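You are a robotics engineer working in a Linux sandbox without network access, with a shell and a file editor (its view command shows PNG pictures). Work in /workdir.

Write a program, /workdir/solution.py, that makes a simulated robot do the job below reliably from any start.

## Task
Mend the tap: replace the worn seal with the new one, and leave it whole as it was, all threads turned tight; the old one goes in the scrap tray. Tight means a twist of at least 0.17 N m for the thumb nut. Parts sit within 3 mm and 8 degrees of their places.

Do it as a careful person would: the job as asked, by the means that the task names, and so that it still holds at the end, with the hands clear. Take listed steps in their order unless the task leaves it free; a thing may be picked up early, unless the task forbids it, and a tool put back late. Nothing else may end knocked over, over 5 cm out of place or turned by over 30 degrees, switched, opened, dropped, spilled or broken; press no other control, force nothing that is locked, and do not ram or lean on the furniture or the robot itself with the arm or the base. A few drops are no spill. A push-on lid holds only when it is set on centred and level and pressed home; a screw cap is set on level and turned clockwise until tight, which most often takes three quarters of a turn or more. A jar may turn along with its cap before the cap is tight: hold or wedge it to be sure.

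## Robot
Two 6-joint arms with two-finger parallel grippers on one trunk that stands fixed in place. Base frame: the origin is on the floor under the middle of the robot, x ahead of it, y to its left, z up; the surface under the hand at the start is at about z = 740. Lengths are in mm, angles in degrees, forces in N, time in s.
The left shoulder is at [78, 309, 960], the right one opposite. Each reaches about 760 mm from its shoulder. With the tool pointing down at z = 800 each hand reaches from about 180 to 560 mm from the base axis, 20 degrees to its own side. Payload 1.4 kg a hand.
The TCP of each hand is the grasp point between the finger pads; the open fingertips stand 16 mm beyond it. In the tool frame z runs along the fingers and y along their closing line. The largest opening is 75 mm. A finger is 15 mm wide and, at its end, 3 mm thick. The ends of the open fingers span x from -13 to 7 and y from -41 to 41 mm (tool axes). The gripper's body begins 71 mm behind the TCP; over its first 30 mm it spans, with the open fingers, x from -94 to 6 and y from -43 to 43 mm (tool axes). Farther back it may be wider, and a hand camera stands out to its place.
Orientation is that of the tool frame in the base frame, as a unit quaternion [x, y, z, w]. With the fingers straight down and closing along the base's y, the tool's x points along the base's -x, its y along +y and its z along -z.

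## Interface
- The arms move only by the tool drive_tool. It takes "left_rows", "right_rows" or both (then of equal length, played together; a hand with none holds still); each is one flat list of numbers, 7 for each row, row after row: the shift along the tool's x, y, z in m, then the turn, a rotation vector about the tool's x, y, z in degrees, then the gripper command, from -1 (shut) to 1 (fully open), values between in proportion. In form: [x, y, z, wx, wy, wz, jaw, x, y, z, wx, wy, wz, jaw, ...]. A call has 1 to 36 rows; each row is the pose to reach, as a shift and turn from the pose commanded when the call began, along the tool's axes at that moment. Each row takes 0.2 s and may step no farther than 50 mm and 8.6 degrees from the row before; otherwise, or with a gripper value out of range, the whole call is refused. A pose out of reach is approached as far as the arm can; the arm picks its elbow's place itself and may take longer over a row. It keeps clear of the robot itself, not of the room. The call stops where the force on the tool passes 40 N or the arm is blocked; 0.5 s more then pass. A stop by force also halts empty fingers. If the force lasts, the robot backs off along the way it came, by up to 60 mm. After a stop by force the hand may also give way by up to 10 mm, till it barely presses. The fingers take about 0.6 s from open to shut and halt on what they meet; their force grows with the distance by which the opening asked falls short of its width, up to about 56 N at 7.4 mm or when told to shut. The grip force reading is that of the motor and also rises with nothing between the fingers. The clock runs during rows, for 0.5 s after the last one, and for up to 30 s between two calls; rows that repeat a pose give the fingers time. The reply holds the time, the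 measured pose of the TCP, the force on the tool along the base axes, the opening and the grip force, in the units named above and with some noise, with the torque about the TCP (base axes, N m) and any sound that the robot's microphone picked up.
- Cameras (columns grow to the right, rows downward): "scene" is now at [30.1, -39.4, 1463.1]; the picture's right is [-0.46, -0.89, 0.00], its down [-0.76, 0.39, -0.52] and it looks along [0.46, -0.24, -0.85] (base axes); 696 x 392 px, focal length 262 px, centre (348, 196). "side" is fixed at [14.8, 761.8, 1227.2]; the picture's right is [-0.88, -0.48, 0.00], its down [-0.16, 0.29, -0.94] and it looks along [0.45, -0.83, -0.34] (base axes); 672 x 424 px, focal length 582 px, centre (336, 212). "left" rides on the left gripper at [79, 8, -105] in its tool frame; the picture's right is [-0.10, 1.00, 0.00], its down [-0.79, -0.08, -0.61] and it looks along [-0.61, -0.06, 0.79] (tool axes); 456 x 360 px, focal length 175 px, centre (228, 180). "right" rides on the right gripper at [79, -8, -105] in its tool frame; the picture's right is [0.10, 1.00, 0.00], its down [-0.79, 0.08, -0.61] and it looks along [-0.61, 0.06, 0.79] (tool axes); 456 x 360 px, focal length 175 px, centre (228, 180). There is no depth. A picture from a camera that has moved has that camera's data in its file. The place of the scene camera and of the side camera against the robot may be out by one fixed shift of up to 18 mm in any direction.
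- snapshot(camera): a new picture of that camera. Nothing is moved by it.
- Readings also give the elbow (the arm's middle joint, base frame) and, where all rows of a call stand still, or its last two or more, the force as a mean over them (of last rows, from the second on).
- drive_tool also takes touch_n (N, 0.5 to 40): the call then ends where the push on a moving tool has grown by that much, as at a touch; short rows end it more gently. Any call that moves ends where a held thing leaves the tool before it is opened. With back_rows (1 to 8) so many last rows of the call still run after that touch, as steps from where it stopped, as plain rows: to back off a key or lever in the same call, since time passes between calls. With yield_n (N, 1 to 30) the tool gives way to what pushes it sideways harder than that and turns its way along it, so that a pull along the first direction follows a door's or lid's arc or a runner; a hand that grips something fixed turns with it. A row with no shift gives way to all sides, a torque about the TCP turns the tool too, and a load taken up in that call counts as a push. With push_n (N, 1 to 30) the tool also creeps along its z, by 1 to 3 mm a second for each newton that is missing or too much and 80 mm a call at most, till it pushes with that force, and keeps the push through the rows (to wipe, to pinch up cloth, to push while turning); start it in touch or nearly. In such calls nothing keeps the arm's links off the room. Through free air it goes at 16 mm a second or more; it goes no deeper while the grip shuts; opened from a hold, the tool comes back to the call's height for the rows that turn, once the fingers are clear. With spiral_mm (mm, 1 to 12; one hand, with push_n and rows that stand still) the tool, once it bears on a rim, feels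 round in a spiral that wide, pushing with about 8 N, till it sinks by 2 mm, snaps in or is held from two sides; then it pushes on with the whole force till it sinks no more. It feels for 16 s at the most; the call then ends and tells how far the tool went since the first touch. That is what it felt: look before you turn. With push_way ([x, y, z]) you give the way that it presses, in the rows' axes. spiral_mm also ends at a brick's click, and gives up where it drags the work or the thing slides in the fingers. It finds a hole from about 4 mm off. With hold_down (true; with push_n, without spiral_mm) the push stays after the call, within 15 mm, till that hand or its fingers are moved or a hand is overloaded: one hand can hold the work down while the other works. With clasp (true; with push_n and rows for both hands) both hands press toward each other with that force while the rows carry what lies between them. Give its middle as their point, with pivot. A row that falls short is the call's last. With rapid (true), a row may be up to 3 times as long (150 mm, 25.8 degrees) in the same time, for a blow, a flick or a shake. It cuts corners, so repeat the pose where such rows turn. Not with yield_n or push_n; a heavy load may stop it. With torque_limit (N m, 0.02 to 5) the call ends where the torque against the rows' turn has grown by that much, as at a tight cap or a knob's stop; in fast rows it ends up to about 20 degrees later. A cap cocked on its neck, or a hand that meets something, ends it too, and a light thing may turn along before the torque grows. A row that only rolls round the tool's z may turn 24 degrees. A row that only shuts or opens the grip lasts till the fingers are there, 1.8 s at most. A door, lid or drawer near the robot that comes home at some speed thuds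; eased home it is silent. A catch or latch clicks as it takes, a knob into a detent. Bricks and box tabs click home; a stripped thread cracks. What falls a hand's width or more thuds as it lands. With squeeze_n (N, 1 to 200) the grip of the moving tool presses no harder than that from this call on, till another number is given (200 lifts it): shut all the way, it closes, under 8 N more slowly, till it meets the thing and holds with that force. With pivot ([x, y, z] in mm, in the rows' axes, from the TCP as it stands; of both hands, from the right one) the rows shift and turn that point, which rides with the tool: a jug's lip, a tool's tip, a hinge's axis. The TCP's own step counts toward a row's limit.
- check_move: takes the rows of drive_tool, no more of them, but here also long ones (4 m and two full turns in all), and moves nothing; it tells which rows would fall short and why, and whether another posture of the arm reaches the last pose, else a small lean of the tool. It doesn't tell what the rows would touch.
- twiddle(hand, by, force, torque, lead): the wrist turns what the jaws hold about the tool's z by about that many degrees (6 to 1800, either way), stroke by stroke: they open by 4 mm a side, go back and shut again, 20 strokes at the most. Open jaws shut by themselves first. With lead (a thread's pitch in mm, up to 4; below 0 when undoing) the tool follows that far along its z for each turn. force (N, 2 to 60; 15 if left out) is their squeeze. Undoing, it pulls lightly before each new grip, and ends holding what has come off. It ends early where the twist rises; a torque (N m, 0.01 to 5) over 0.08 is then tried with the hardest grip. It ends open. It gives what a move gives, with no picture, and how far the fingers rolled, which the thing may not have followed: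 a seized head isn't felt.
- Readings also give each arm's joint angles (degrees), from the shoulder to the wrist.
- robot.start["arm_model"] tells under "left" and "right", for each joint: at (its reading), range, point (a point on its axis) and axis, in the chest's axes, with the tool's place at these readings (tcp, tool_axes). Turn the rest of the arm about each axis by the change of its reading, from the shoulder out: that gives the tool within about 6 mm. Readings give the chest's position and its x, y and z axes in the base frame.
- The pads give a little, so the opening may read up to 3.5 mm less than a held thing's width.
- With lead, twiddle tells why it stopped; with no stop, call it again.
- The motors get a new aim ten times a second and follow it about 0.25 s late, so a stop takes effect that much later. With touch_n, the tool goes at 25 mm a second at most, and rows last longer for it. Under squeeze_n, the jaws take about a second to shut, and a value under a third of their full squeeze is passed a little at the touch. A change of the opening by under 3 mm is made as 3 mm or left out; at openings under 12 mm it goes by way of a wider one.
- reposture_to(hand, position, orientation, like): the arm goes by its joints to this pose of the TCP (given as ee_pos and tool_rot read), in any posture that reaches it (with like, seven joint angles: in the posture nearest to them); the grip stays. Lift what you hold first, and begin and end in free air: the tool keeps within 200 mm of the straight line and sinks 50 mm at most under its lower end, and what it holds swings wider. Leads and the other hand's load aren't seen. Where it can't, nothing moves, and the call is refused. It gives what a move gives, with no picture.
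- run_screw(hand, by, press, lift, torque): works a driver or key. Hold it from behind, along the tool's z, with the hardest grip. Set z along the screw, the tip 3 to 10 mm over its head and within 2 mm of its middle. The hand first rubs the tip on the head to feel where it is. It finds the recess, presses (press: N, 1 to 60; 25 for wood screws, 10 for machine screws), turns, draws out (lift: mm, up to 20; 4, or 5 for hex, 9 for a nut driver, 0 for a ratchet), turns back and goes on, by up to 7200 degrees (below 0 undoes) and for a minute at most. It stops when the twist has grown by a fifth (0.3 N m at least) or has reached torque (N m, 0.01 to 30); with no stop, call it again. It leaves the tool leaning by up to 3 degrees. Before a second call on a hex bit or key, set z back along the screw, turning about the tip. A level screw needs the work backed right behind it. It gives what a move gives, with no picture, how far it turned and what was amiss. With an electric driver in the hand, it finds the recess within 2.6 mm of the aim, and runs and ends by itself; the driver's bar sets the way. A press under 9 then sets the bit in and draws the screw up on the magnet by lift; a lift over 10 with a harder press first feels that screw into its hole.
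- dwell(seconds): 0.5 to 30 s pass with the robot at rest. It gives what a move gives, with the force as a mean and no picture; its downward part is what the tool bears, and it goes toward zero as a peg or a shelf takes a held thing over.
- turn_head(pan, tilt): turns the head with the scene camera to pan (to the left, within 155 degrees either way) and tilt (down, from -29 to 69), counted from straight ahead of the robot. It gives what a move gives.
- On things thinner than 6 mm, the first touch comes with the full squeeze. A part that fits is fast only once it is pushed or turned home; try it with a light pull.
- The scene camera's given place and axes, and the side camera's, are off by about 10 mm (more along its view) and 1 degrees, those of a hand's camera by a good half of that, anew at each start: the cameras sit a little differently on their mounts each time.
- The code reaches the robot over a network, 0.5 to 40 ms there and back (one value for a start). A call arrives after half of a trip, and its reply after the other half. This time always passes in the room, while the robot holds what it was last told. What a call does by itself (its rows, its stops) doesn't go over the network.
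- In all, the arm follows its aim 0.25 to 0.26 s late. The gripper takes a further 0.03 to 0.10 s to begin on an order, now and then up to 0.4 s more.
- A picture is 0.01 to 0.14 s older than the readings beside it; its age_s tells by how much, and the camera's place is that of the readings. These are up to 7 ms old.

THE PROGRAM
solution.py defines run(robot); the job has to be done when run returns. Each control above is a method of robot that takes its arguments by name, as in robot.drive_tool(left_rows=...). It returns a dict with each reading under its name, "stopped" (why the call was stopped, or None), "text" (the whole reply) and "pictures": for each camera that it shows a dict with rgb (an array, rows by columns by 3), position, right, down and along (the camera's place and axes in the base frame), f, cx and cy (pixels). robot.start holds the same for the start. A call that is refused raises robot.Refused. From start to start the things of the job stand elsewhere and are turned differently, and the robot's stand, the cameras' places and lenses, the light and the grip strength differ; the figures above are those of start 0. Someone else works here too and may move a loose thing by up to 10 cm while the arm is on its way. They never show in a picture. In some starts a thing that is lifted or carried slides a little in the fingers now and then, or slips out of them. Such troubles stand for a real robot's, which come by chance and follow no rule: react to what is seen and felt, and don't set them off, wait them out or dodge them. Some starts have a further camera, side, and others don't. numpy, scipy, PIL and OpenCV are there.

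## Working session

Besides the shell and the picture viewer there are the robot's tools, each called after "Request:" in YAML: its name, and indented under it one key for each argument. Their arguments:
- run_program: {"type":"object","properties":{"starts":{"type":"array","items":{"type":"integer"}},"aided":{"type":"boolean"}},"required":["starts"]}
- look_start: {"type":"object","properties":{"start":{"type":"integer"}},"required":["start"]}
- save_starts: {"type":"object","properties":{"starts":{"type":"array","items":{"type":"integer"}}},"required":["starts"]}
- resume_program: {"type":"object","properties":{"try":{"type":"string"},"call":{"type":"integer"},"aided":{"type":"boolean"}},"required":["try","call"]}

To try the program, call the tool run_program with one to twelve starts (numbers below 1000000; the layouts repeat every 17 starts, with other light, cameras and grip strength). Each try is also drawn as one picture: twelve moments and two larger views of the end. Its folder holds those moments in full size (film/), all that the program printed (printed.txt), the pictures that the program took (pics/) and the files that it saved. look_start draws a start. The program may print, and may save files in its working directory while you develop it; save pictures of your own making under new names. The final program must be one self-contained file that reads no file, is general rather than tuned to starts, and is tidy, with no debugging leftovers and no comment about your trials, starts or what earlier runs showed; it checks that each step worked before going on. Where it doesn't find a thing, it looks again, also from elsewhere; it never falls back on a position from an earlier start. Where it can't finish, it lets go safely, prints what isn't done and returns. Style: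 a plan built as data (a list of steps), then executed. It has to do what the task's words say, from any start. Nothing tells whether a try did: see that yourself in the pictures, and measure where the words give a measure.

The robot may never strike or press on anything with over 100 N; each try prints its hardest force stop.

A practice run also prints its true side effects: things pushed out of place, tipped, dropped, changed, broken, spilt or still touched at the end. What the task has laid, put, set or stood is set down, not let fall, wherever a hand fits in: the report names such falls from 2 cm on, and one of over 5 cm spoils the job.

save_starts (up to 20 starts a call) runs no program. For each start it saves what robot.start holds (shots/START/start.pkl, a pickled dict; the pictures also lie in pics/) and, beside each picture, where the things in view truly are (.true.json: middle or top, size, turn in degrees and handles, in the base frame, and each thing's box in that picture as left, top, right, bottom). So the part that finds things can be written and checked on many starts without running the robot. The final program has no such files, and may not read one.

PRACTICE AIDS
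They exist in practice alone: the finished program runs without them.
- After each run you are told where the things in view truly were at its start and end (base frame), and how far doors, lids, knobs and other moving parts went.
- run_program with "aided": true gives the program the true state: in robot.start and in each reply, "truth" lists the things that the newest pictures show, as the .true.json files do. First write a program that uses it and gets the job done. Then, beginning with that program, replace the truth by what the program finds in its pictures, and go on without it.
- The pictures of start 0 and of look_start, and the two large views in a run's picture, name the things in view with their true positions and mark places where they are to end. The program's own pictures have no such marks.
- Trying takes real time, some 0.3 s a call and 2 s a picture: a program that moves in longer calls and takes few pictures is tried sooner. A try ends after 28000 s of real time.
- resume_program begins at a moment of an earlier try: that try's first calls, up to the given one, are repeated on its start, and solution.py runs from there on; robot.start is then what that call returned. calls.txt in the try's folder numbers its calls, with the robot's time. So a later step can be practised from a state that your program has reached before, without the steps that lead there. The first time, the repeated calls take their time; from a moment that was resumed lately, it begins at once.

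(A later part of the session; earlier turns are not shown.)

```bash
cd /workdir && awk '/===== 9/,/===== 10/' runs/023_start53/printed.txt | grep -v " back " | cut -c1-140 | tail -42; sed -n '352,381p' runs/023_start52/printed.txt | cut -c1-150
```

```text
[528 888s]    stroke [-3.6 -0.7 -1.6  0.8  0.4 -0.3] 23.8 21.5 Tz 0.11 z 97.0 yaw -82
[530 894s]    stroke [-3.6 -1.9  0.4  0.1  0.4 -0.4] 23.5 20.3 Tz 0.12 z 96.8 yaw -82
[532 898s]    settle True 1 from [-0.3  1.1 -2.8] to [ 0.5  0.8  0.4 -0.1  0.1  0.1]
[533 902s]    stroke [-3.7 -1.7 -0.3  0.2  0.2 -0.1] 23.5 21.9 Tz 0.16 z 96.5 yaw -82
[535 908s]    stroke [-3.7 -1.4 -1.9  0.   0.2 -0.5] 23.5 26.6 Tz 0.1 z 96.3 yaw -82
[537 915s]    stroke [-4.  -1.  -1.4 -0.   0.1 -0.7] 23.5 26.5 Tz 0.06 z 96.0 yaw -82
[539 918s] look#109 l jump [ 0.1  0.1 -0.1] b1.00/51 s0.90/276 f0.92/156 l0.97/67 stand [ 0.6 -1.5  0.5]
[539 918s]    left nut [ 0.2 44.5 95.8] [0.  0.  0.5] moved [ 0. -0.  0.] score 0.97 true-est [-1.2  1.5 -0.8] yaw 167 tilt 0
[540 922s]    stroke [-4.1  0.5 -1.6  0.5  0.6 -0. ] 23.8 21.4 Tz 0.1 z 95.8 yaw -82
[542 928s]    stroke [-3.6 -2.1 -0.4  0.2  0.5 -0.5] 23.5 21.0 Tz 0.08 z 95.6 yaw -82
[544 935s]    stroke [-4.  -0.9  0.2  0.1  0.3 -0.3] 23.8 20.8 Tz 0.11 z 95.3 yaw -82
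[546 942s]    stroke [-3.9 -1.5 -1.3  0.3  0.2 -0.1] 23.8 20.7 Tz 0.11 z 95.1 yaw -82
[548 948s]    stroke [-4.  -0.  -1.1  1.   0.5 -0.1] 23.5 26.5 Tz 0.14 z 94.8 yaw -82
[550 954s]    stroke [-3.7 -1.8 -1.1  0.1  0.2 -0.3] 23.5 21.3 Tz 0.09 z 94.6 yaw -82
[552 960s]    stroke [-3.7 -2.7 -1.   0.2  0.2 -0.3] 23.5 21.8 Tz 0.08 z 94.3 yaw -82
[554 964s] look#110 l jump [ 0.2 -0.2  0.4] b1.00/50 s0.91/272 f0.91/151 l0.98/60 stand [ 0.7 -1.6  0.5]
[554 964s]    left nut [ 0.3 44.5 94.2] [-0.   0.   0.5] moved [0.  0.  0.1] score 0.98 true-est [-1.3  1.5 -1.2] yaw 261 tilt 0
[555 968s]    stroke [-3.7 -1.  -0.7  0.7  0.2 -0.5] 23.8 26.7 Tz 0.14 z 94.2 yaw -82
[557 974s]    stroke [-3.5 -0.5 -2.2  0.7  1.   0.2] 23.8 20.9 Tz 0.24 z 93.9 yaw -82
[559 980s]    stroke [-3.3 -2.2 -0.7  0.1  0.9  0.7] 24.0 23.1 Tz 0.27 z 93.7 yaw -82
[561 987s]    stroke [-3.7 -2.6 -1.3  0.1  0.8  0.8] 24.0 26.9 Tz 0.31 z 93.4 yaw -82
[563 993s]    stroke [-3.5 -2.9 -0.8 -0.1  0.6  0.8] 24.0 21.5 Tz 0.24 z 93.2 yaw -82
[565 996s] look#111 l jump [-0.2 -0.2  0.1] b1.00/51 s0.88/274 f0.95/150 l0.97/60 stand [ 0.7 -1.6  0.5]
[565 996s]    left nut [ 0.3 44.3 93.5] [0.  0.  0.5] moved [ 0.1 -0.   0.5] score 0.97 true-est [-1.4  1.7 -0.5] yaw 64 tilt 0
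[566 997s]    settle True 1 from [-0.8  0.3 -1.7] to [-0.2  0.   0.2  0.  -0.1 -0.1]
[567 1001s]    stroke [-4.1 -1.5 -0.4  0.2  0.7  0.9] 24.0 21.5 Tz 0.29 z 93.5 yaw -82
[570 1006s]    settle True 2 from [-1.4  0.6 -2.2] to [-0.5  0.3 -0.5  0.2 -0.3 -0.7]
[571 1009s]    stroke [-4.1 -1.8 -2.5  0.   1.   0.6] 24.0 21.0 Tz 0.26 z 93.3 yaw -82
[573 1012s] look#112 l jump [ 0.3 -0.   0.8] b1.00/50 s0.88/274 f0.93/151 l0.93/60 stand [ 0.8 -1.7  0.5]
[573 1012s]    left nut [ 0.4 44.3 93.5] [0.  0.  0.5] moved [ 0.1 -0.   0.5] score 0.93 true-est [-1.4  1.7 -0.5] yaw 64 tilt 0
[574 1014s]    settle True 1 from [-1.   1.8 -1.6] to [-0.3  0.9 -0.6  0.1  0.4  0.6]
[575 1017s]    stroke [-3.6 -2.1 -1.7 -0.   0.9  0.6] 24.0 21.6 Tz 0.26 z 93.5 yaw -82
[577 1023s]    stroke [-3.7 -2.3 -1.8  0.1  0.8  0.8] 24.0 21.3 Tz 0.27 z 93.3 yaw -82
[579 1026s] look#113 l jump [ 0.3 -0.2  0. ] b1.00/51 s0.85/275 f0.95/151 l0.95/60 stand [ 0.9 -1.7  0.6]
[579 1026s]    left nut [ 0.5 44.2 93.5] [0.  0.  0.6] moved [ 0.1 -0.   0.5] score 0.95 true-est [-1.5  1.8 -0.5] yaw 63 tilt 0
[580 1028s]    settle True 1 from [-1.2 -0.3 -1.8] to [-0.6 -0.2 -0.9 -0.1 -0.3 -0.1]
[581 1029s]    stroke [-0.2 -0.2 -1.6 -0.4 -0.1  2.3] 23.8 55.2 Tz 0.51 z 93.5 yaw 0.5
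[583 1031s]    grip 34.0 33.8 0.0 shift [-0.  0. -0.]
[584 1031s] look#114 l jump [-0.3 -0.   0.1] b1.00/51 s0.90/277 f0.88/148 l0.97/59 stand [ 0.9 -1.8  0.5]
[584 1031s]    left nut [ 0.5 44.1 93.6] [0.  0.  0.5] moved [ 0.  -0.1  0.1] score 0.97 true-est [-1.5  1.9 -0.6] yaw 60 tilt 0
[585 1033s]    move l [ -0.  44. 140.] miss [ 1.2 -1.   4.8 -0.2 -0.2 -0. ] F [ 0.5  0.7 -2.7] load 0.0
[585 1033s] ===== 10 screw right nut real 2116
[307 566s]    DIP 11.4 [-1.9  0.9 -6.6  0.3  0.7 -0. ] F [-7.7  2.9  3.3]
[308 566s] look#63 l jump [ 0.2 -0.1  0.3] b1.00/85 s0.86/381 stand [-0.7  0.4  0.5]
[308 566s]    new seal [-0.9  1.  48.2] [  0.2   1.1 -58.7] moved [0.1 0.  0. ] score 0.63 true-est [-0.2  0.1 -0.2] yaw 163 tilt 2
[308 566s]    new seal [-1.1  1.6 48.8] [  0.8   2.1 -58.7] moved [-0.2  0.6  0.7] score 0.73 true-est [-0.  -0.4 -0.8] yaw 163 tilt 2
[308 566s]    new seal [-1.3  1.9 48.9] [  0.4   1.5 -58.7] moved [-0.4  0.9  0.8] score 0.62 true-est [ 0.2 -0.8 -0.9] yaw 163 tilt 2
[309 568s]    move l [-1. -0. 64.] miss [-0.8 -0.2  0.9  0.2 -0.1 -0.7] F [ 8.1 -2.   0.2] load 0
[310 569s]    move l [-1. -0. 60.] miss [-0.6 -0.3  4.4  0.1 -0.1 -0.2] F [-0.1  1.3  6.6] load 0
[311 571s]    move l [-1. -0. 60.] miss [-0.7 -0.3  3.4  0.1 -0.1 -0.1] F [ 1.5 -0.5  9.7] load -3
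[312 572s]    move l [-1. -0. 60.] miss [-1.2  0.2  1.6  0.2 -0.   0.1] F [-5.4  2.9 11.1] load -6
[313 573s]    move l [-1. -0. 60.] miss [-1.4  0.4  1.1  0.4  0.3  0.1] F [-8.1  3.5 11.6] load -9
[314 574s]    move l [-1. -0. 60.] miss [-1.4  0.7  0.4  0.4  0.4  0.1] F [-0.1 -0.7 18.4] load -12
[315 576s]    move l [-1. -0. 60.] miss [-1.6  1.  -0.4  0.5  0.5  0.2] F [ 0.4 -0.1 21.6] load -15
[316 577s]    move l [-1. -0. 60.] miss [-3.8  2.2 -2.7  0.7  0.8  0.2] F [-0.8 -0.4 24.1] load -18
[317 577s] look#64 l jump [ 3.6 -1.7  5.5] b0.46/81 s0.86/363 b1.00/81 s0.86/361 stand [-0.7  0.4  0.5]
[317 577s]    new seal [-0.9  0.9 46.9] [  0.2   0.4 -55.3] moved [0. 0. 0.] score 0.69 true-est [ 0.9  0.1 -0.9] yaw 166 tilt 0
[317 577s]    new seal [-0.8  0.5 46.7] [  0.5   0.8 -55.3] moved [ 0.1 -0.3 -0.2] score 0.67 true-est [ 0.7  0.5 -0.7] yaw 166 tilt 0
[317 577s]    new seal [ 0.  -0.7 45.8] [  0.2   0.3 -55.3] moved [ 0.9 -1.6 -1.1] score 0.69 true-est [-0.   1.7  0.2] yaw 166 tilt 0
[318 579s]    move l [-1.  0. 60.] miss [-1.7  1.1 -1.1  0.4  0.4  0.2] F [ 3.5 -1.1 28.2] load -21
[319 579s] look#65 l jump [ 1.5 -0.7  3.9] b0.47/81 s0.88/362 b1.00/82 s0.87/361 stand [-0.8  0.4  0.5]
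[319 579s]    new seal [-0.9  0.9 46.9] [  0.2   0.2 -55.3] moved [-0.  0.  0.] score 0.67 true-est [ 0.9  0.1 -0.9] yaw 166 tilt 0
[319 579s]    new seal [-0.7  0.7 46.8] [  0.6   1.  -55.3] moved [ 0.2 -0.2 -0.1] score 0.69 true-est [ 0.7  0.4 -0.8] yaw 166 tilt 0
[319 579s]    new seal [-0.  -0.4 45.9] [  0.3   0.5 -55.3] moved [ 0.9 -1.3 -1. ] score 0.74 true-est [0.  1.5 0.1] yaw 166 tilt 0
[320 582s]    move l [-1.  0. 60.] miss [-1.6  0.8  0.4  0.3  0.4  0.2] F [ 0.5  0.5 30.5] load -24
[321 582s] look#66 l jump [ 1.5 -0.3  2.5] b0.45/80 s0.90/360 b1.00/82 s0.90/361 stand [-0.8  0.4  0.5]
[321 582s]    new seal [-0.9  0.9 46.9] [  0.2   0.3 -55.3] moved [-0.  0.  0.] score 0.69 true-est [ 0.9  0.1 -0.9] yaw 166 tilt 0
[321 582s]    new seal [-0.8  0.7 46.8] [  0.6   1.  -55.3] moved [ 0.2 -0.2 -0.1] score 0.69 true-est [ 0.7  0.4 -0.8] yaw 166 tilt 0
[321 582s]    new seal [-0.2 -0.1 46.1] [  0.4   0.7 -55.3] moved [ 0.7 -1.1 -0.8] score 0.74 true-est [ 0.2  1.2 -0.1] yaw 166 tilt 0
   STOPPED 322 stopped in row 3 (left hand): the arm was blocked; the commanded pose is now the measured one
mount the new seal: the new seal jams
[323 588s]    move l [  3.  -1. 134.] miss [ -4.9   2.2 -12.7   0.9   2.   -0. ] F [-0.9  1.1 -3.5] load 0
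```

```bash
cd /workdir && wc -l src/* && ls runs | tail -20
```

```text
  116 src/a_geo.py
  163 src/b_shapes.py
  206 src/c_vision.py
  263 src/d_arm.py
  259 src/e_rig.py
  413 src/f_hands.py
  411 src/g_job.py
 1831 total
022_start38
022_start41
022_start42
022_start43
022_start44
022_start45
022_start46
022_start50
023_start51
023_start52
023_start53
023_start54
023_start55
023_start58
023_start59
023_start60
023_start61
023_start62
023_start66
023_start67
```

```bash
cd /workdir && cat src/a_geo* src/b_shapes*
```

```text
"""Mend the filling tap: strip it down to the seal, swap the seal, build it up again and tighten it.

Lengths are in mm and angles in degrees. The work is planned in the stand's frame: its origin lies on the
board under the middle of the tap, z is up, the studs stand along y and the lever is on the side of -x.
The arms are soft and misread their place, so every pose that matters comes from the hand cameras, by
fitting the edges of simple solids to the pictures.
"""
import functools
import itertools
from dataclasses import dataclass

import cv2
import numpy as np
from scipy.ndimage import gaussian_filter1d
from scipy.spatial.transform import Rotation


class Trouble(Exception):
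    """A step did not work."""


class Stopped(Trouble):
    """The robot has stopped a move."""


class Lost(Trouble):
    """A part is not where it was believed to be."""

    def __init__(self, part):
        super().__init__(f'the {part.name} is not where it was')
        self.part = part


# ---------------------------------------------------------------- poses

UP = np.array([0.0, 0.0, 1.0])


def pose(p=(0, 0, 0), R=None):
    T = np.eye(4)
    T[:3, 3] = p
    if R is not None:
        T[:3, :3] = R
    return T


def inv(T):
    return pose(-T[:3, :3].T @ T[:3, 3], T[:3, :3].T)


def apply(T, P):
    return np.asarray(P, float) @ T[:3, :3].T + T[:3, 3]


def rot(v):
    return cv2.Rodrigues(np.radians(np.asarray(v, float)))[0]


def rotvec(R):
    return Rotation.from_matrix(R[:3, :3]).as_rotvec(degrees=True)


def nudge(T, d, about=None):
    """T turned by d[3:] about a point and shifted by d[:3], all in the outer frame."""
    about = T[:3, 3] if about is None else np.asarray(about, float)
    R = rot(d[3:])
    return pose(R @ (T[:3, 3] - about) + about + d[:3], R @ T[:3, :3])


def gap(A, B):
    """The nudge that takes B to A."""
    return np.r_[A[:3, 3] - B[:3, 3], rotvec(A[:3, :3] @ B[:3, :3].T)]


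def between(poses, step, turn):
    """Poses along straight lines from the first of them through the others, in steps no longer than these."""
    for A, B in zip(poses, poses[1:]):
        d = gap(B, A)
        pieces = int(max(norm(d[:3]) / step, norm(d[3:]) / turn)) + 1
        yield from (nudge(A, d * (k + 1) / pieces) for k in range(pieces))


def raised(T, dz):
    return pose(T[:3, 3] + dz * UP, T[:3, :3])


def flat(x, y, z=0.0, yaw=0.0):
    return pose((x, y, z), rot(yaw * UP))


def yaw_of(T):
    return np.degrees(np.arctan2(-T[0, 1], T[1, 1]))


def lean_of(T):
    return np.degrees(np.arccos(np.clip(T[2, 2], -1, 1)))


def hand_pose(point, yaw, tilt):
    """The fingers down at a point, closing level, reaching out by tilt toward the heading yaw."""
    return pose(point, rot(yaw * UP) @ rot((0, 180 - tilt, 0)))


def wrapped(angle):
    return (angle + 180) % 360 - 180


def both(R):
    """A turn of axes, for shifts and turns alike."""
    return np.kron(np.eye(2), R[:3, :3])


def norm(v):
    return np.linalg.norm(v, axis=-1)


# ---------------------------------------------------------------- shapes

def oblong(hx, hy, r=0.0, at=(0, 0), n=5):
    corners = np.array([(1, 1), (-1, 1), (-1, -1), (1, -1)], float)
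    if r == 0:
        return corners * (hx, hy) + at
    arcs = np.radians(90 * np.arange(4)[:, None] + np.linspace(0, 90, n))
    rounded = (corners * (hx - r, hy - r))[:, None] + r * np.stack([np.cos(arcs), np.sin(arcs)], -1)
    return rounded.reshape(-1, 2) + at


def disc(r, at=(0, 0), n=32):
    a = np.arange(n) * 2 * np.pi / n
    return np.c_[np.cos(a), np.sin(a)] * r * (0.5 + 0.5 / np.cos(np.pi / n)) + at


class Solid:
    """A convex prism or frustum. cue tells how its outline looks in a picture, crease how its inner edges do."""

    def __init__(self, outline, z0, z1, cue=None, crease=None, top=None, T=None, step=3.0, foot=True, rim=True):
        self.cue, self.crease = cue, crease
        n = len(outline)
        lo = np.c_[outline, np.full(n, z0)]
        hi = np.c_[outline if top is None else top, np.full(n, z1)]
        after = np.roll(np.arange(n), -1)
        sides = np.cross(lo[after] - lo, hi - lo)
        normals = np.vstack([sides / norm(sides)[:, None], UP, -UP])
        anchors = np.vstack([lo, hi[0], lo[0]])
        edges = [(hi[i], hi[after[i]], i, n) for i in range(n) if rim]
        edges += [(lo[i], lo[after[i]], i, n + 1) for i in range(n) if foot]
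        edges += [(lo[i], hi[i], (i - 1) % n, i) for i in range(n) if z1 - z0 > 3]
        points, tangents, faces = [], [], []
        for a, b, face, other in edges:
            k = max(1, round(norm(b - a) / step))
            points.append(a + (b - a) * ((np.arange(k) + 0.5) / k)[:, None])
            tangents += [(b - a) / norm(b - a)] * k
            faces += [(face, other)] * k
        T = np.eye(4) if T is None else T
        self.points, self.corners = apply(T, np.vstack(points)), apply(T, np.vstack([lo, hi]))
        self.tangents, self.normals = np.array(tangents) @ T[:3, :3].T, normals @ T[:3, :3].T
        self.faces = np.array(faces)
        self.offsets = (self.normals * apply(T, anchors)).sum(1)
        self.sharp = (self.normals[self.faces[:, 0]] * self.normals[self.faces[:, 1]]).sum(1) < 0.6
        self.middle = self.corners.mean(0)
        self.radius = norm(self.corners - self.middle).max()

    def hides(self, eye, P, margin=-0.3):
        """Which of the points P lie behind this solid, grown by margin, as seen from eye."""
        hidden = np.zeros(len(P), bool)
        rays = P - eye
        near = norm(np.cross(rays, self.middle - eye)) < (self.radius + 3 + margin) * norm(rays)
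        slope = rays[near] @ self.normals.T
        with np.errstate(divide='ignore', invalid='ignore'):
            t = (self.offsets + margin - self.normals @ eye) / slope
        enter, leave = np.where(slope < 0, t, -np.inf).max(1), np.where(slope > 0, t, np.inf).min(1)
        hidden[near] = (enter < leave) & (enter < 1) & (leave > 0)
        return hidden

    def distance(self, P):
        return (P @ self.normals.T - self.offsets).max(1)


def spot(r, z, cue, at=(0, 0)):
    """A round mark or opening in a top face."""
    return Solid(disc(r, at, 24), z - 0.1, z + 0.01, cue, foot=False)


STUDS = [(0, 46.0), (0, -46.0)]
STUD_TOP = 104.0
BOARD_THICKNESS = 12.0
SIDEWAYS = pose(R=rot((0, -90, 0)))

BOARD = [Solid(oblong(130, 350), -BOARD_THICKNESS, 0, 'green', step=10)]
STAND = [
    Solid(oblong(55.2, 75.2, 3.5, n=3), 2.8, 16, 'on green'),
    Solid(oblong(5, 40.4, at=(-43.1, 0)), 17.9, 18, 'light', 'light', foot=False),
    Solid(disc(16), 16, 36),
    Solid(oblong(23.2, 56.2, 8), 36, 46.1, 'any', 'any'),
    Solid(disc(21.5), 46, 48),
    *(Solid(disc(2.8, at, 12), 48, STUD_TOP, 'any', foot=False) for at in STUDS),
]
TRAY = [Solid(oblong(40.9, 49.9, 9), 0, 27.5, 'red', top=oblong(45.5, 54.5, 9))]
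NUT = [
    Solid(disc(7, n=16), 0, 5, 'any', rim=False),
    Solid(disc(12.2), 5, 16, 'any', rim=False),
    spot(12.1, 16, 'brass'),
    *(Solid(disc(3, n=24), z - 0.05, z + 0.05, 'dark') for z in (0, 16)),
]
FLANGE = [
    Solid(oblong(23.2, 56.2, 8), 0.7, 9.7, 'any', 'any'),
    Solid(disc(14), 9, 14, 'any', foot=False),
    Solid(disc(9), 14, 58, 'any', foot=False),
    *(spot(3.1, 9.7, 'dark', at) for at in STUDS),
]
BODY = [
    Solid(disc(23.5), 0, 34.4, 'any', 'any', foot=False),
    spot(7.1, 34.4, 'dark'),
    Solid(disc(7, (18.5, 0), 12), 20, 28.5, T=SIDEWAYS),
    Solid(disc(5.5, (18.5, 0), 6), 28.5, 34.5, T=SIDEWAYS),
    Solid(oblong(1, 19, at=(-29.5, -11)), 11.5, 25.9, 'any'),
    Solid(oblong(2.8, 29.1, at=(-29.5, -58.4)), 10.8, 26.8, 'red'),
    *(Solid(oblong(9, 16.5, 4, at=(0, y), n=3), 9.6, 25.7, 'any', 'any') for y in (39.7, -39.7)),
    *(Solid(disc(7, at, 20), 0, 34.3, 'any', 'any', foot=False) for at in STUDS),
    *(spot(3.6, 34.3, 'dark', at) for at in STUDS),
]
SEAL = [Solid(disc(18.1), 0, 11.6, 'any', 'any'), spot(9.5, 11.6, 'any')]

# The hand's frame has the tool's axes and lies at the middle of the pads' ends, a little past the TCP.
PADS = pose((-4, 0, 9))
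# Sections of a finger in the tool's frame: z, back x, front x, thickness.
FINGER = [(16, -7.5, 2.9, 2.5), (8, -15.3, 3.0, 4.2), (-2, -22.8, 3.2, 5.7), (-14, -30.1, 3.3, 8.5),
          (-30, -38.8, 3.5, 15.3), (-50, -70.0, 3.8, 23.4), (-66, -90.0, 4.0, 30.0)]
FINGERTIP = 17.5  # how far past the TCP a finger touches


def fingers(opening):
    solids = []
    for side in (1, -1):
        cuts = [oblong((front - back) / 2, t / 2, at=((front + back) / 2, side * (opening + t) / 2))
                for _, back, front, t in FINGER]
        for i in range(len(FINGER) - 1):
            solids.append(Solid(cuts[i + 1], FINGER[i + 1][0], FINGER[i][0], 'dark' if i < 4 else None, top=cuts[i],
                                T=inv(PADS), step=1.5, foot=False, rim=i == 0))
    return solids + [Solid(oblong(52, 62, at=(-44, 0)), -130, -58, T=inv(PADS), step=15)]


def hand_cloud(opening):
    """Points all over the fingers, the front of the gripper and the camera, in the hand's frame."""
    sections = np.array(FINGER[::-1])
    points = []
    for z in np.linspace(-66, FINGERTIP, 22):
        back, front, t = (np.interp(z, sections[:, 0], column) for column in sections[:, 1:].T)
        points += [(x, side * (opening / 2 + y), z) for x in np.linspace(back, front, int((front - back) / 6) + 2)
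                   for y in (0, t / 2, t) for side in (1, -1)]
    points += itertools.product(range(-96, 9, 8), range(-64, 65, 8), [-68])
    points += itertools.product(range(55, 112, 8), range(-32, 33, 8), range(-135, -86, 12))
    return apply(inv(PADS), points)


class Relief:
    """The height of the board and of what stands on it, with each thing grown sideways by a margin."""

    def __init__(self, parts, margin, ground=0.0):
        self.height = np.full((400, 600), ground - BOARD_THICKNESS, np.float32)
        blocks = [BOARD[0].corners + ground * UP]
        blocks += [apply(part.pose, solid.corners) for part in parts for solid in part.solids]
        for corners in sorted(blocks, key=lambda c: c[:, 2].max()):
            if corners[:, 2].max() >= ground - BOARD_THICKNESS:
                hull = cv2.convexHull(self.cells(corners)[:, ::-1].copy())
                cv2.fillConvexPoly(self.height, hull, corners[:, 2].max())
        self.height = cv2.dilate(self.height, cv2.getStructuringElement(cv2.MORPH_ELLIPSE, (margin + 1,) * 2))

    def cells(self, P):
        size = np.array(self.height.shape)
        return np.clip(np.rint(P[:, :2] / 2 + size // 2), 0, size - 1).astype(np.int32)

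    def under(self, P):
        return self.height[tuple(self.cells(P).T)]

    def room(self, P):
        return (P[:, 2] - self.under(P)).min()
```

```bash
cd /workdir && cat src/c_vision*
```

```text
# ---------------------------------------------------------------- pictures

# Weights of red, green and blue that fall from the inside of an outline to its outside.
CUES = {'green': (-0.5, 1, -0.5), 'on green': (0.5, -1, 0.5), 'red': (1, -0.7, -0.3), 'brass': (0.8, 0.1, -0.9),
        'light': (0.4, 0.3, 0.3), 'dark': (-0.4, -0.3, -0.3)}


class Picture:
    def __init__(self, data):
        self.rgb = np.asarray(data['rgb'])
        self.image = self.rgb.astype(np.float32)
        self.focal = float(data['f'])
        self.centre = np.array([data['cx'], data['cy']], float) - 0.5
        axes = np.column_stack([data['right'], data['down'], data['along']])
        self.read = pose(data['position'], Rotation.from_matrix(axes).as_matrix())
        self.size = np.array(self.rgb.shape[1::-1])
        self.score = 0.0  # how well the board and the stand have been made out in it

    def project(self, P):
        return self.focal * P[..., :2] / np.maximum(P[..., 2:], 1e-3) + self.centre

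    def ray(self, uv):
        uv = np.asarray(uv, float)
        return np.concatenate([(uv - self.centre) / self.focal, np.ones(uv.shape[:-1] + (1,))], -1)

    def shows(self, P, margin=3):
        uv = self.project(P)
        return (P[..., 2] > 25) & (uv > margin).all(-1) & (uv < self.size - 1 - margin).all(-1)

    def grain(self):
        """For each of eight directions, how clear an edge across it lies within two pixels (0 to 1)."""
        smooth = cv2.GaussianBlur(self.image, (0, 0), 0.8)
        gx, gy = (cv2.Sobel(smooth, -1, *order, scale=1 / 8) for order in ((1, 0), (0, 1)))
        light = np.sqrt(np.maximum(smooth.mean(2), 25) / 100)
        across = np.array([norm(gx * np.cos(a) + gy * np.sin(a)) for a in np.arange(8) * np.pi / 8], np.float32)
        clear = np.minimum(across / (12 * light), 1) * (across / (across.max(0) + 0.1)) ** 6
        return np.array([cv2.GaussianBlur(cv2.dilate(layer, np.ones((3, 3))), (0, 0), 1) for layer in clear])

    def sample(self, uv):
        uv = uv.astype(np.float32)
        return cv2.remap(self.image, uv[..., 0], uv[..., 1], cv2.INTER_CUBIC, borderMode=cv2.BORDER_REPLICATE)


def unhidden(P, groups, margin):
    """Which points of the camera's frame no solid hides; groups holds (solids, pose in the camera's frame)."""
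    free = np.ones(len(P), bool)
    for solids, T in groups:
        back = inv(T)
        local = apply(back, P)
        for solid in solids:
            free[free] = ~solid.hides(back[:3, 3], local[free], margin)
    return free


def outline(pic, solids, T, others=()):
    """The edge points that a thing at T in the camera's frame shows, with their outward normals in the picture."""
    eye = inv(T)[:3, 3]
    points, tangents, middles, cues = [], [], [], []
    for solid in solids:
        front = (solid.normals @ eye > solid.offsets)[solid.faces]
        for chosen, cue in ((front[:, 0] != front[:, 1], solid.cue), (front.all(1) & solid.sharp, solid.crease)):
            if cue:
                points.append(solid.points[chosen])
                tangents.append(solid.tangents[chosen])
                middles.append(np.tile(solid.middle, (chosen.sum(), 1)))
                cues += [cue] * chosen.sum()
    points = np.vstack(points)
    P = apply(T, points)
    seen = pic.shows(P)
    seen[seen] = unhidden(P[seen], [(solids, T)], -0.3)
    seen[seen] = unhidden(P[seen], others, 0.8)
    planes = np.cross(P, np.vstack(tangents) @ T[:3, :3].T)
    planes *= -np.sign((planes * apply(T, np.vstack(middles))).sum(1))[:, None]
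    edges = dict(point=points, uv=pic.project(P), cue=np.array(cues),
                 normal=planes[:, :2] / np.maximum(norm(planes[:, :2]), 1e-9)[:, None])
    return {key: value[seen] for key, value in edges.items()}


def seek(pic, edges, reach):
    """How far along each normal the likeliest edge lies, in pixels, and how clear it is (0 to 1)."""
    t = np.arange(-reach - 2, reach + 2.01, 0.5)
    line = edges['uv'][:, None] + edges['normal'][:, None] * t[:, None]
    along = (edges['normal'][:, ::-1] * (1, -1))[:, None]
    profile = sum(pic.sample(line + k * along) for k in (-1, 0, 1)) / 3
    fall = -2 * gaussian_filter1d(profile, 1.3, axis=1, order=1)
    strength = norm(fall) / 1.7
    for cue, weights in CUES.items():
        strength[edges['cue'] == cue] = fall[edges['cue'] == cue] @ weights
    strength = strength[:, 3:-3] / np.sqrt(np.maximum(profile.mean((1, 2)), 25) / 100)[:, None]
    t, mid = t[4:-4], strength[:, 1:-1]
    peak = (mid >= strength[:, :-2]) & (mid > strength[:, 2:]) & (mid > 2)
    merit = np.where(peak, np.sqrt(np.abs(mid)) * np.exp(-0.5 * (t / (0.8 * reach)) ** 2), 0)
    best, rows = merit.argmax(1), np.arange(len(merit))
    a, b, c = (strength[rows, best + k] for k in range(3))
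    found = merit.max(1) > 0
    offset = t[best] + 0.25 * (a - c) / np.minimum(a - 2 * b + c, -1e-6)
    return np.where(found, offset, 0), np.where(found, np.minimum(b / 8, 1), 0)


def sensitivity(pic, P, normals, about):
    """How far each edge point moves along its normal for a nudge about a point."""
    g = np.c_[normals, -(normals * P[:, :2]).sum(1) / P[:, 2]] * (pic.focal / P[:, 2:])
    return np.c_[g, np.radians(np.cross(P - about, g))]


class Fit:
    """The pose of a thing in a camera's frame, from its edges and from a guess with the covariance spread.

    Nudges are taken about the thing's origin. score is the share of its visible edges that were found.
    """

    def __init__(self, pic, solids, guess, spread, others=(), start=np.zeros(6)):
        self.T, self.score, self.gain = nudge(guess, start), 0.0, np.zeros((6, 6))
        edges = outline(pic, solids, self.T, others)
        self.count = len(edges['uv'])
        if self.count < 8:
            return
        J = sensitivity(pic, apply(guess, edges['point']), edges['normal'], guess[:3, 3])
        doubt = (1.2 if start.any() else 3) * np.sqrt(np.percentile((J @ spread * J).sum(1), 80))
        belief = np.linalg.inv(spread)
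        for reach in [r for r in (30, 22, 16, 11, 8, 6, 4) if r < doubt] + [3, 3, 2, 2]:
            edges = outline(pic, solids, self.T, others)
            coloured = edges['cue'] != 'any'
            if reach > 5 and coloured.sum() > 20:
                edges = {key: value[coloured] for key, value in edges.items()}
            if len(edges['uv']) < 8:
                self.score = 0.0
                return
            offset, clear = seek(pic, edges, reach)
            goal = edges['uv'] + edges['normal'] * offset[:, None]
            for scale in reach * np.array([0.5, 0.35, 0.25, 0.25]):
                P = apply(self.T, edges['point'])
                miss = ((goal - pic.project(P)) * edges['normal']).sum(1)
                J = sensitivity(pic, P, edges['normal'], self.T[:3, 3])
                weight = 0.25 * clear / (scale * (1 + (miss / scale) ** 2)) ** 2
                self.gain = J.T @ (J * weight[:, None])
                pull = J.T @ (weight * miss) + belief @ gap(guess, self.T)
                self.T = nudge(self.T, np.linalg.solve(self.gain + belief, pull))
            self.score = np.mean((clear > 0.3) & (np.abs(miss) < 0.8))
            self.count = len(miss)


def best_fit(pic, solids, guess, spread, others=()):
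    """The best of the fits that begin at the guess and round it, since a fit may halt at the wrong edges."""
    best = Fit(pic, solids, guess, spread, others)
    variances, axes = np.linalg.eigh(spread[:3, :3])
    for variance, axis, far in [(v, a, far) for v, a in zip(variances, axes.T) for far in (1.5, -1.5) if v > 1]:
        if best.score < 0.88:
            fit = Fit(pic, solids, guess, spread, others, far * spread[:, :3] @ axis / np.sqrt(variance))
            best = fit if fit.score > best.score + 0.02 and fit.count > 0.7 * best.count else best
    return best


def sweep(pic, solids, view, T, reach, others):
    """Slide a thing on the board round T till its edges best meet the picture's; gives the merit and the pose."""
    edges = outline(pic, solids, view @ T, others)
    if len(edges['uv']) < 20:
        return 0.0, T
    step = 2 * norm((view @ T)[:3, 3]) / pic.focal
    shifts = np.array(list(itertools.product(*[np.arange(-reach, reach + step, step)] * 2, [0])))
    few = slice(None, None, len(edges['uv']) // 120 + 1)
    uv = pic.project(apply(view @ T, edges['point'][few]) + (shifts @ view[:3, :3].T)[:, None])
    u, v = np.clip(np.rint(uv), 0, pic.size - 1).astype(int).T
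    directions = np.rint(np.arctan2(*edges['normal'][few].T[::-1]) * 8 / np.pi).astype(int) % 8
    merits = pic.grain[directions[:, None], v, u].mean(0)
    return merits.max(), pose(shifts[merits.argmax()]) @ T


def uncovered(pic, groups):
    """Which pixels lie well clear of these groups of solids."""
    mask = np.zeros(pic.size[::-1], np.uint8)
    for solids, T in groups:
        for P in (apply(T, solid.corners) for solid in solids):
            if P[:, 2].min() > 10:
                cv2.fillConvexPoly(mask, cv2.convexHull(np.int32(16 * pic.project(P))), 1, shift=4)
    return cv2.dilate(mask, np.ones((5, 5))) == 0


def greenness(rgb):
    return np.log((np.maximum(rgb[..., 1], 0) + 6) / (np.maximum(rgb[..., 0], 0) + 6))


def brassy(rgb):
    red, green, blue = np.moveaxis(rgb + 6, -1, 0)
    return (red > 1.88 * blue) & (green > 0.52 * red)


class Blot:
    """Something unknown in a picture, at these pixels; area is about its size in square mm."""

    def __init__(self, pic, view, middle, pixels):
        camera = inv(view)
        self.eye, self.ray = camera[:3, 3], camera[:3, :3] @ pic.ray(middle)
        self.area = pixels * (apply(view, self.point(10))[2] / pic.focal) ** 2

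    def point(self, z):
        """The point at the height z that is seen in its middle."""
        return self.eye + self.ray * (z - self.eye[2]) / min(self.ray[2], -0.01)


def spread_of(sigmas, axes):
    """The covariance of a nudge with these errors along and about the given axes."""
    return both(axes) @ np.diag(np.square(sigmas)) @ both(axes).T
```

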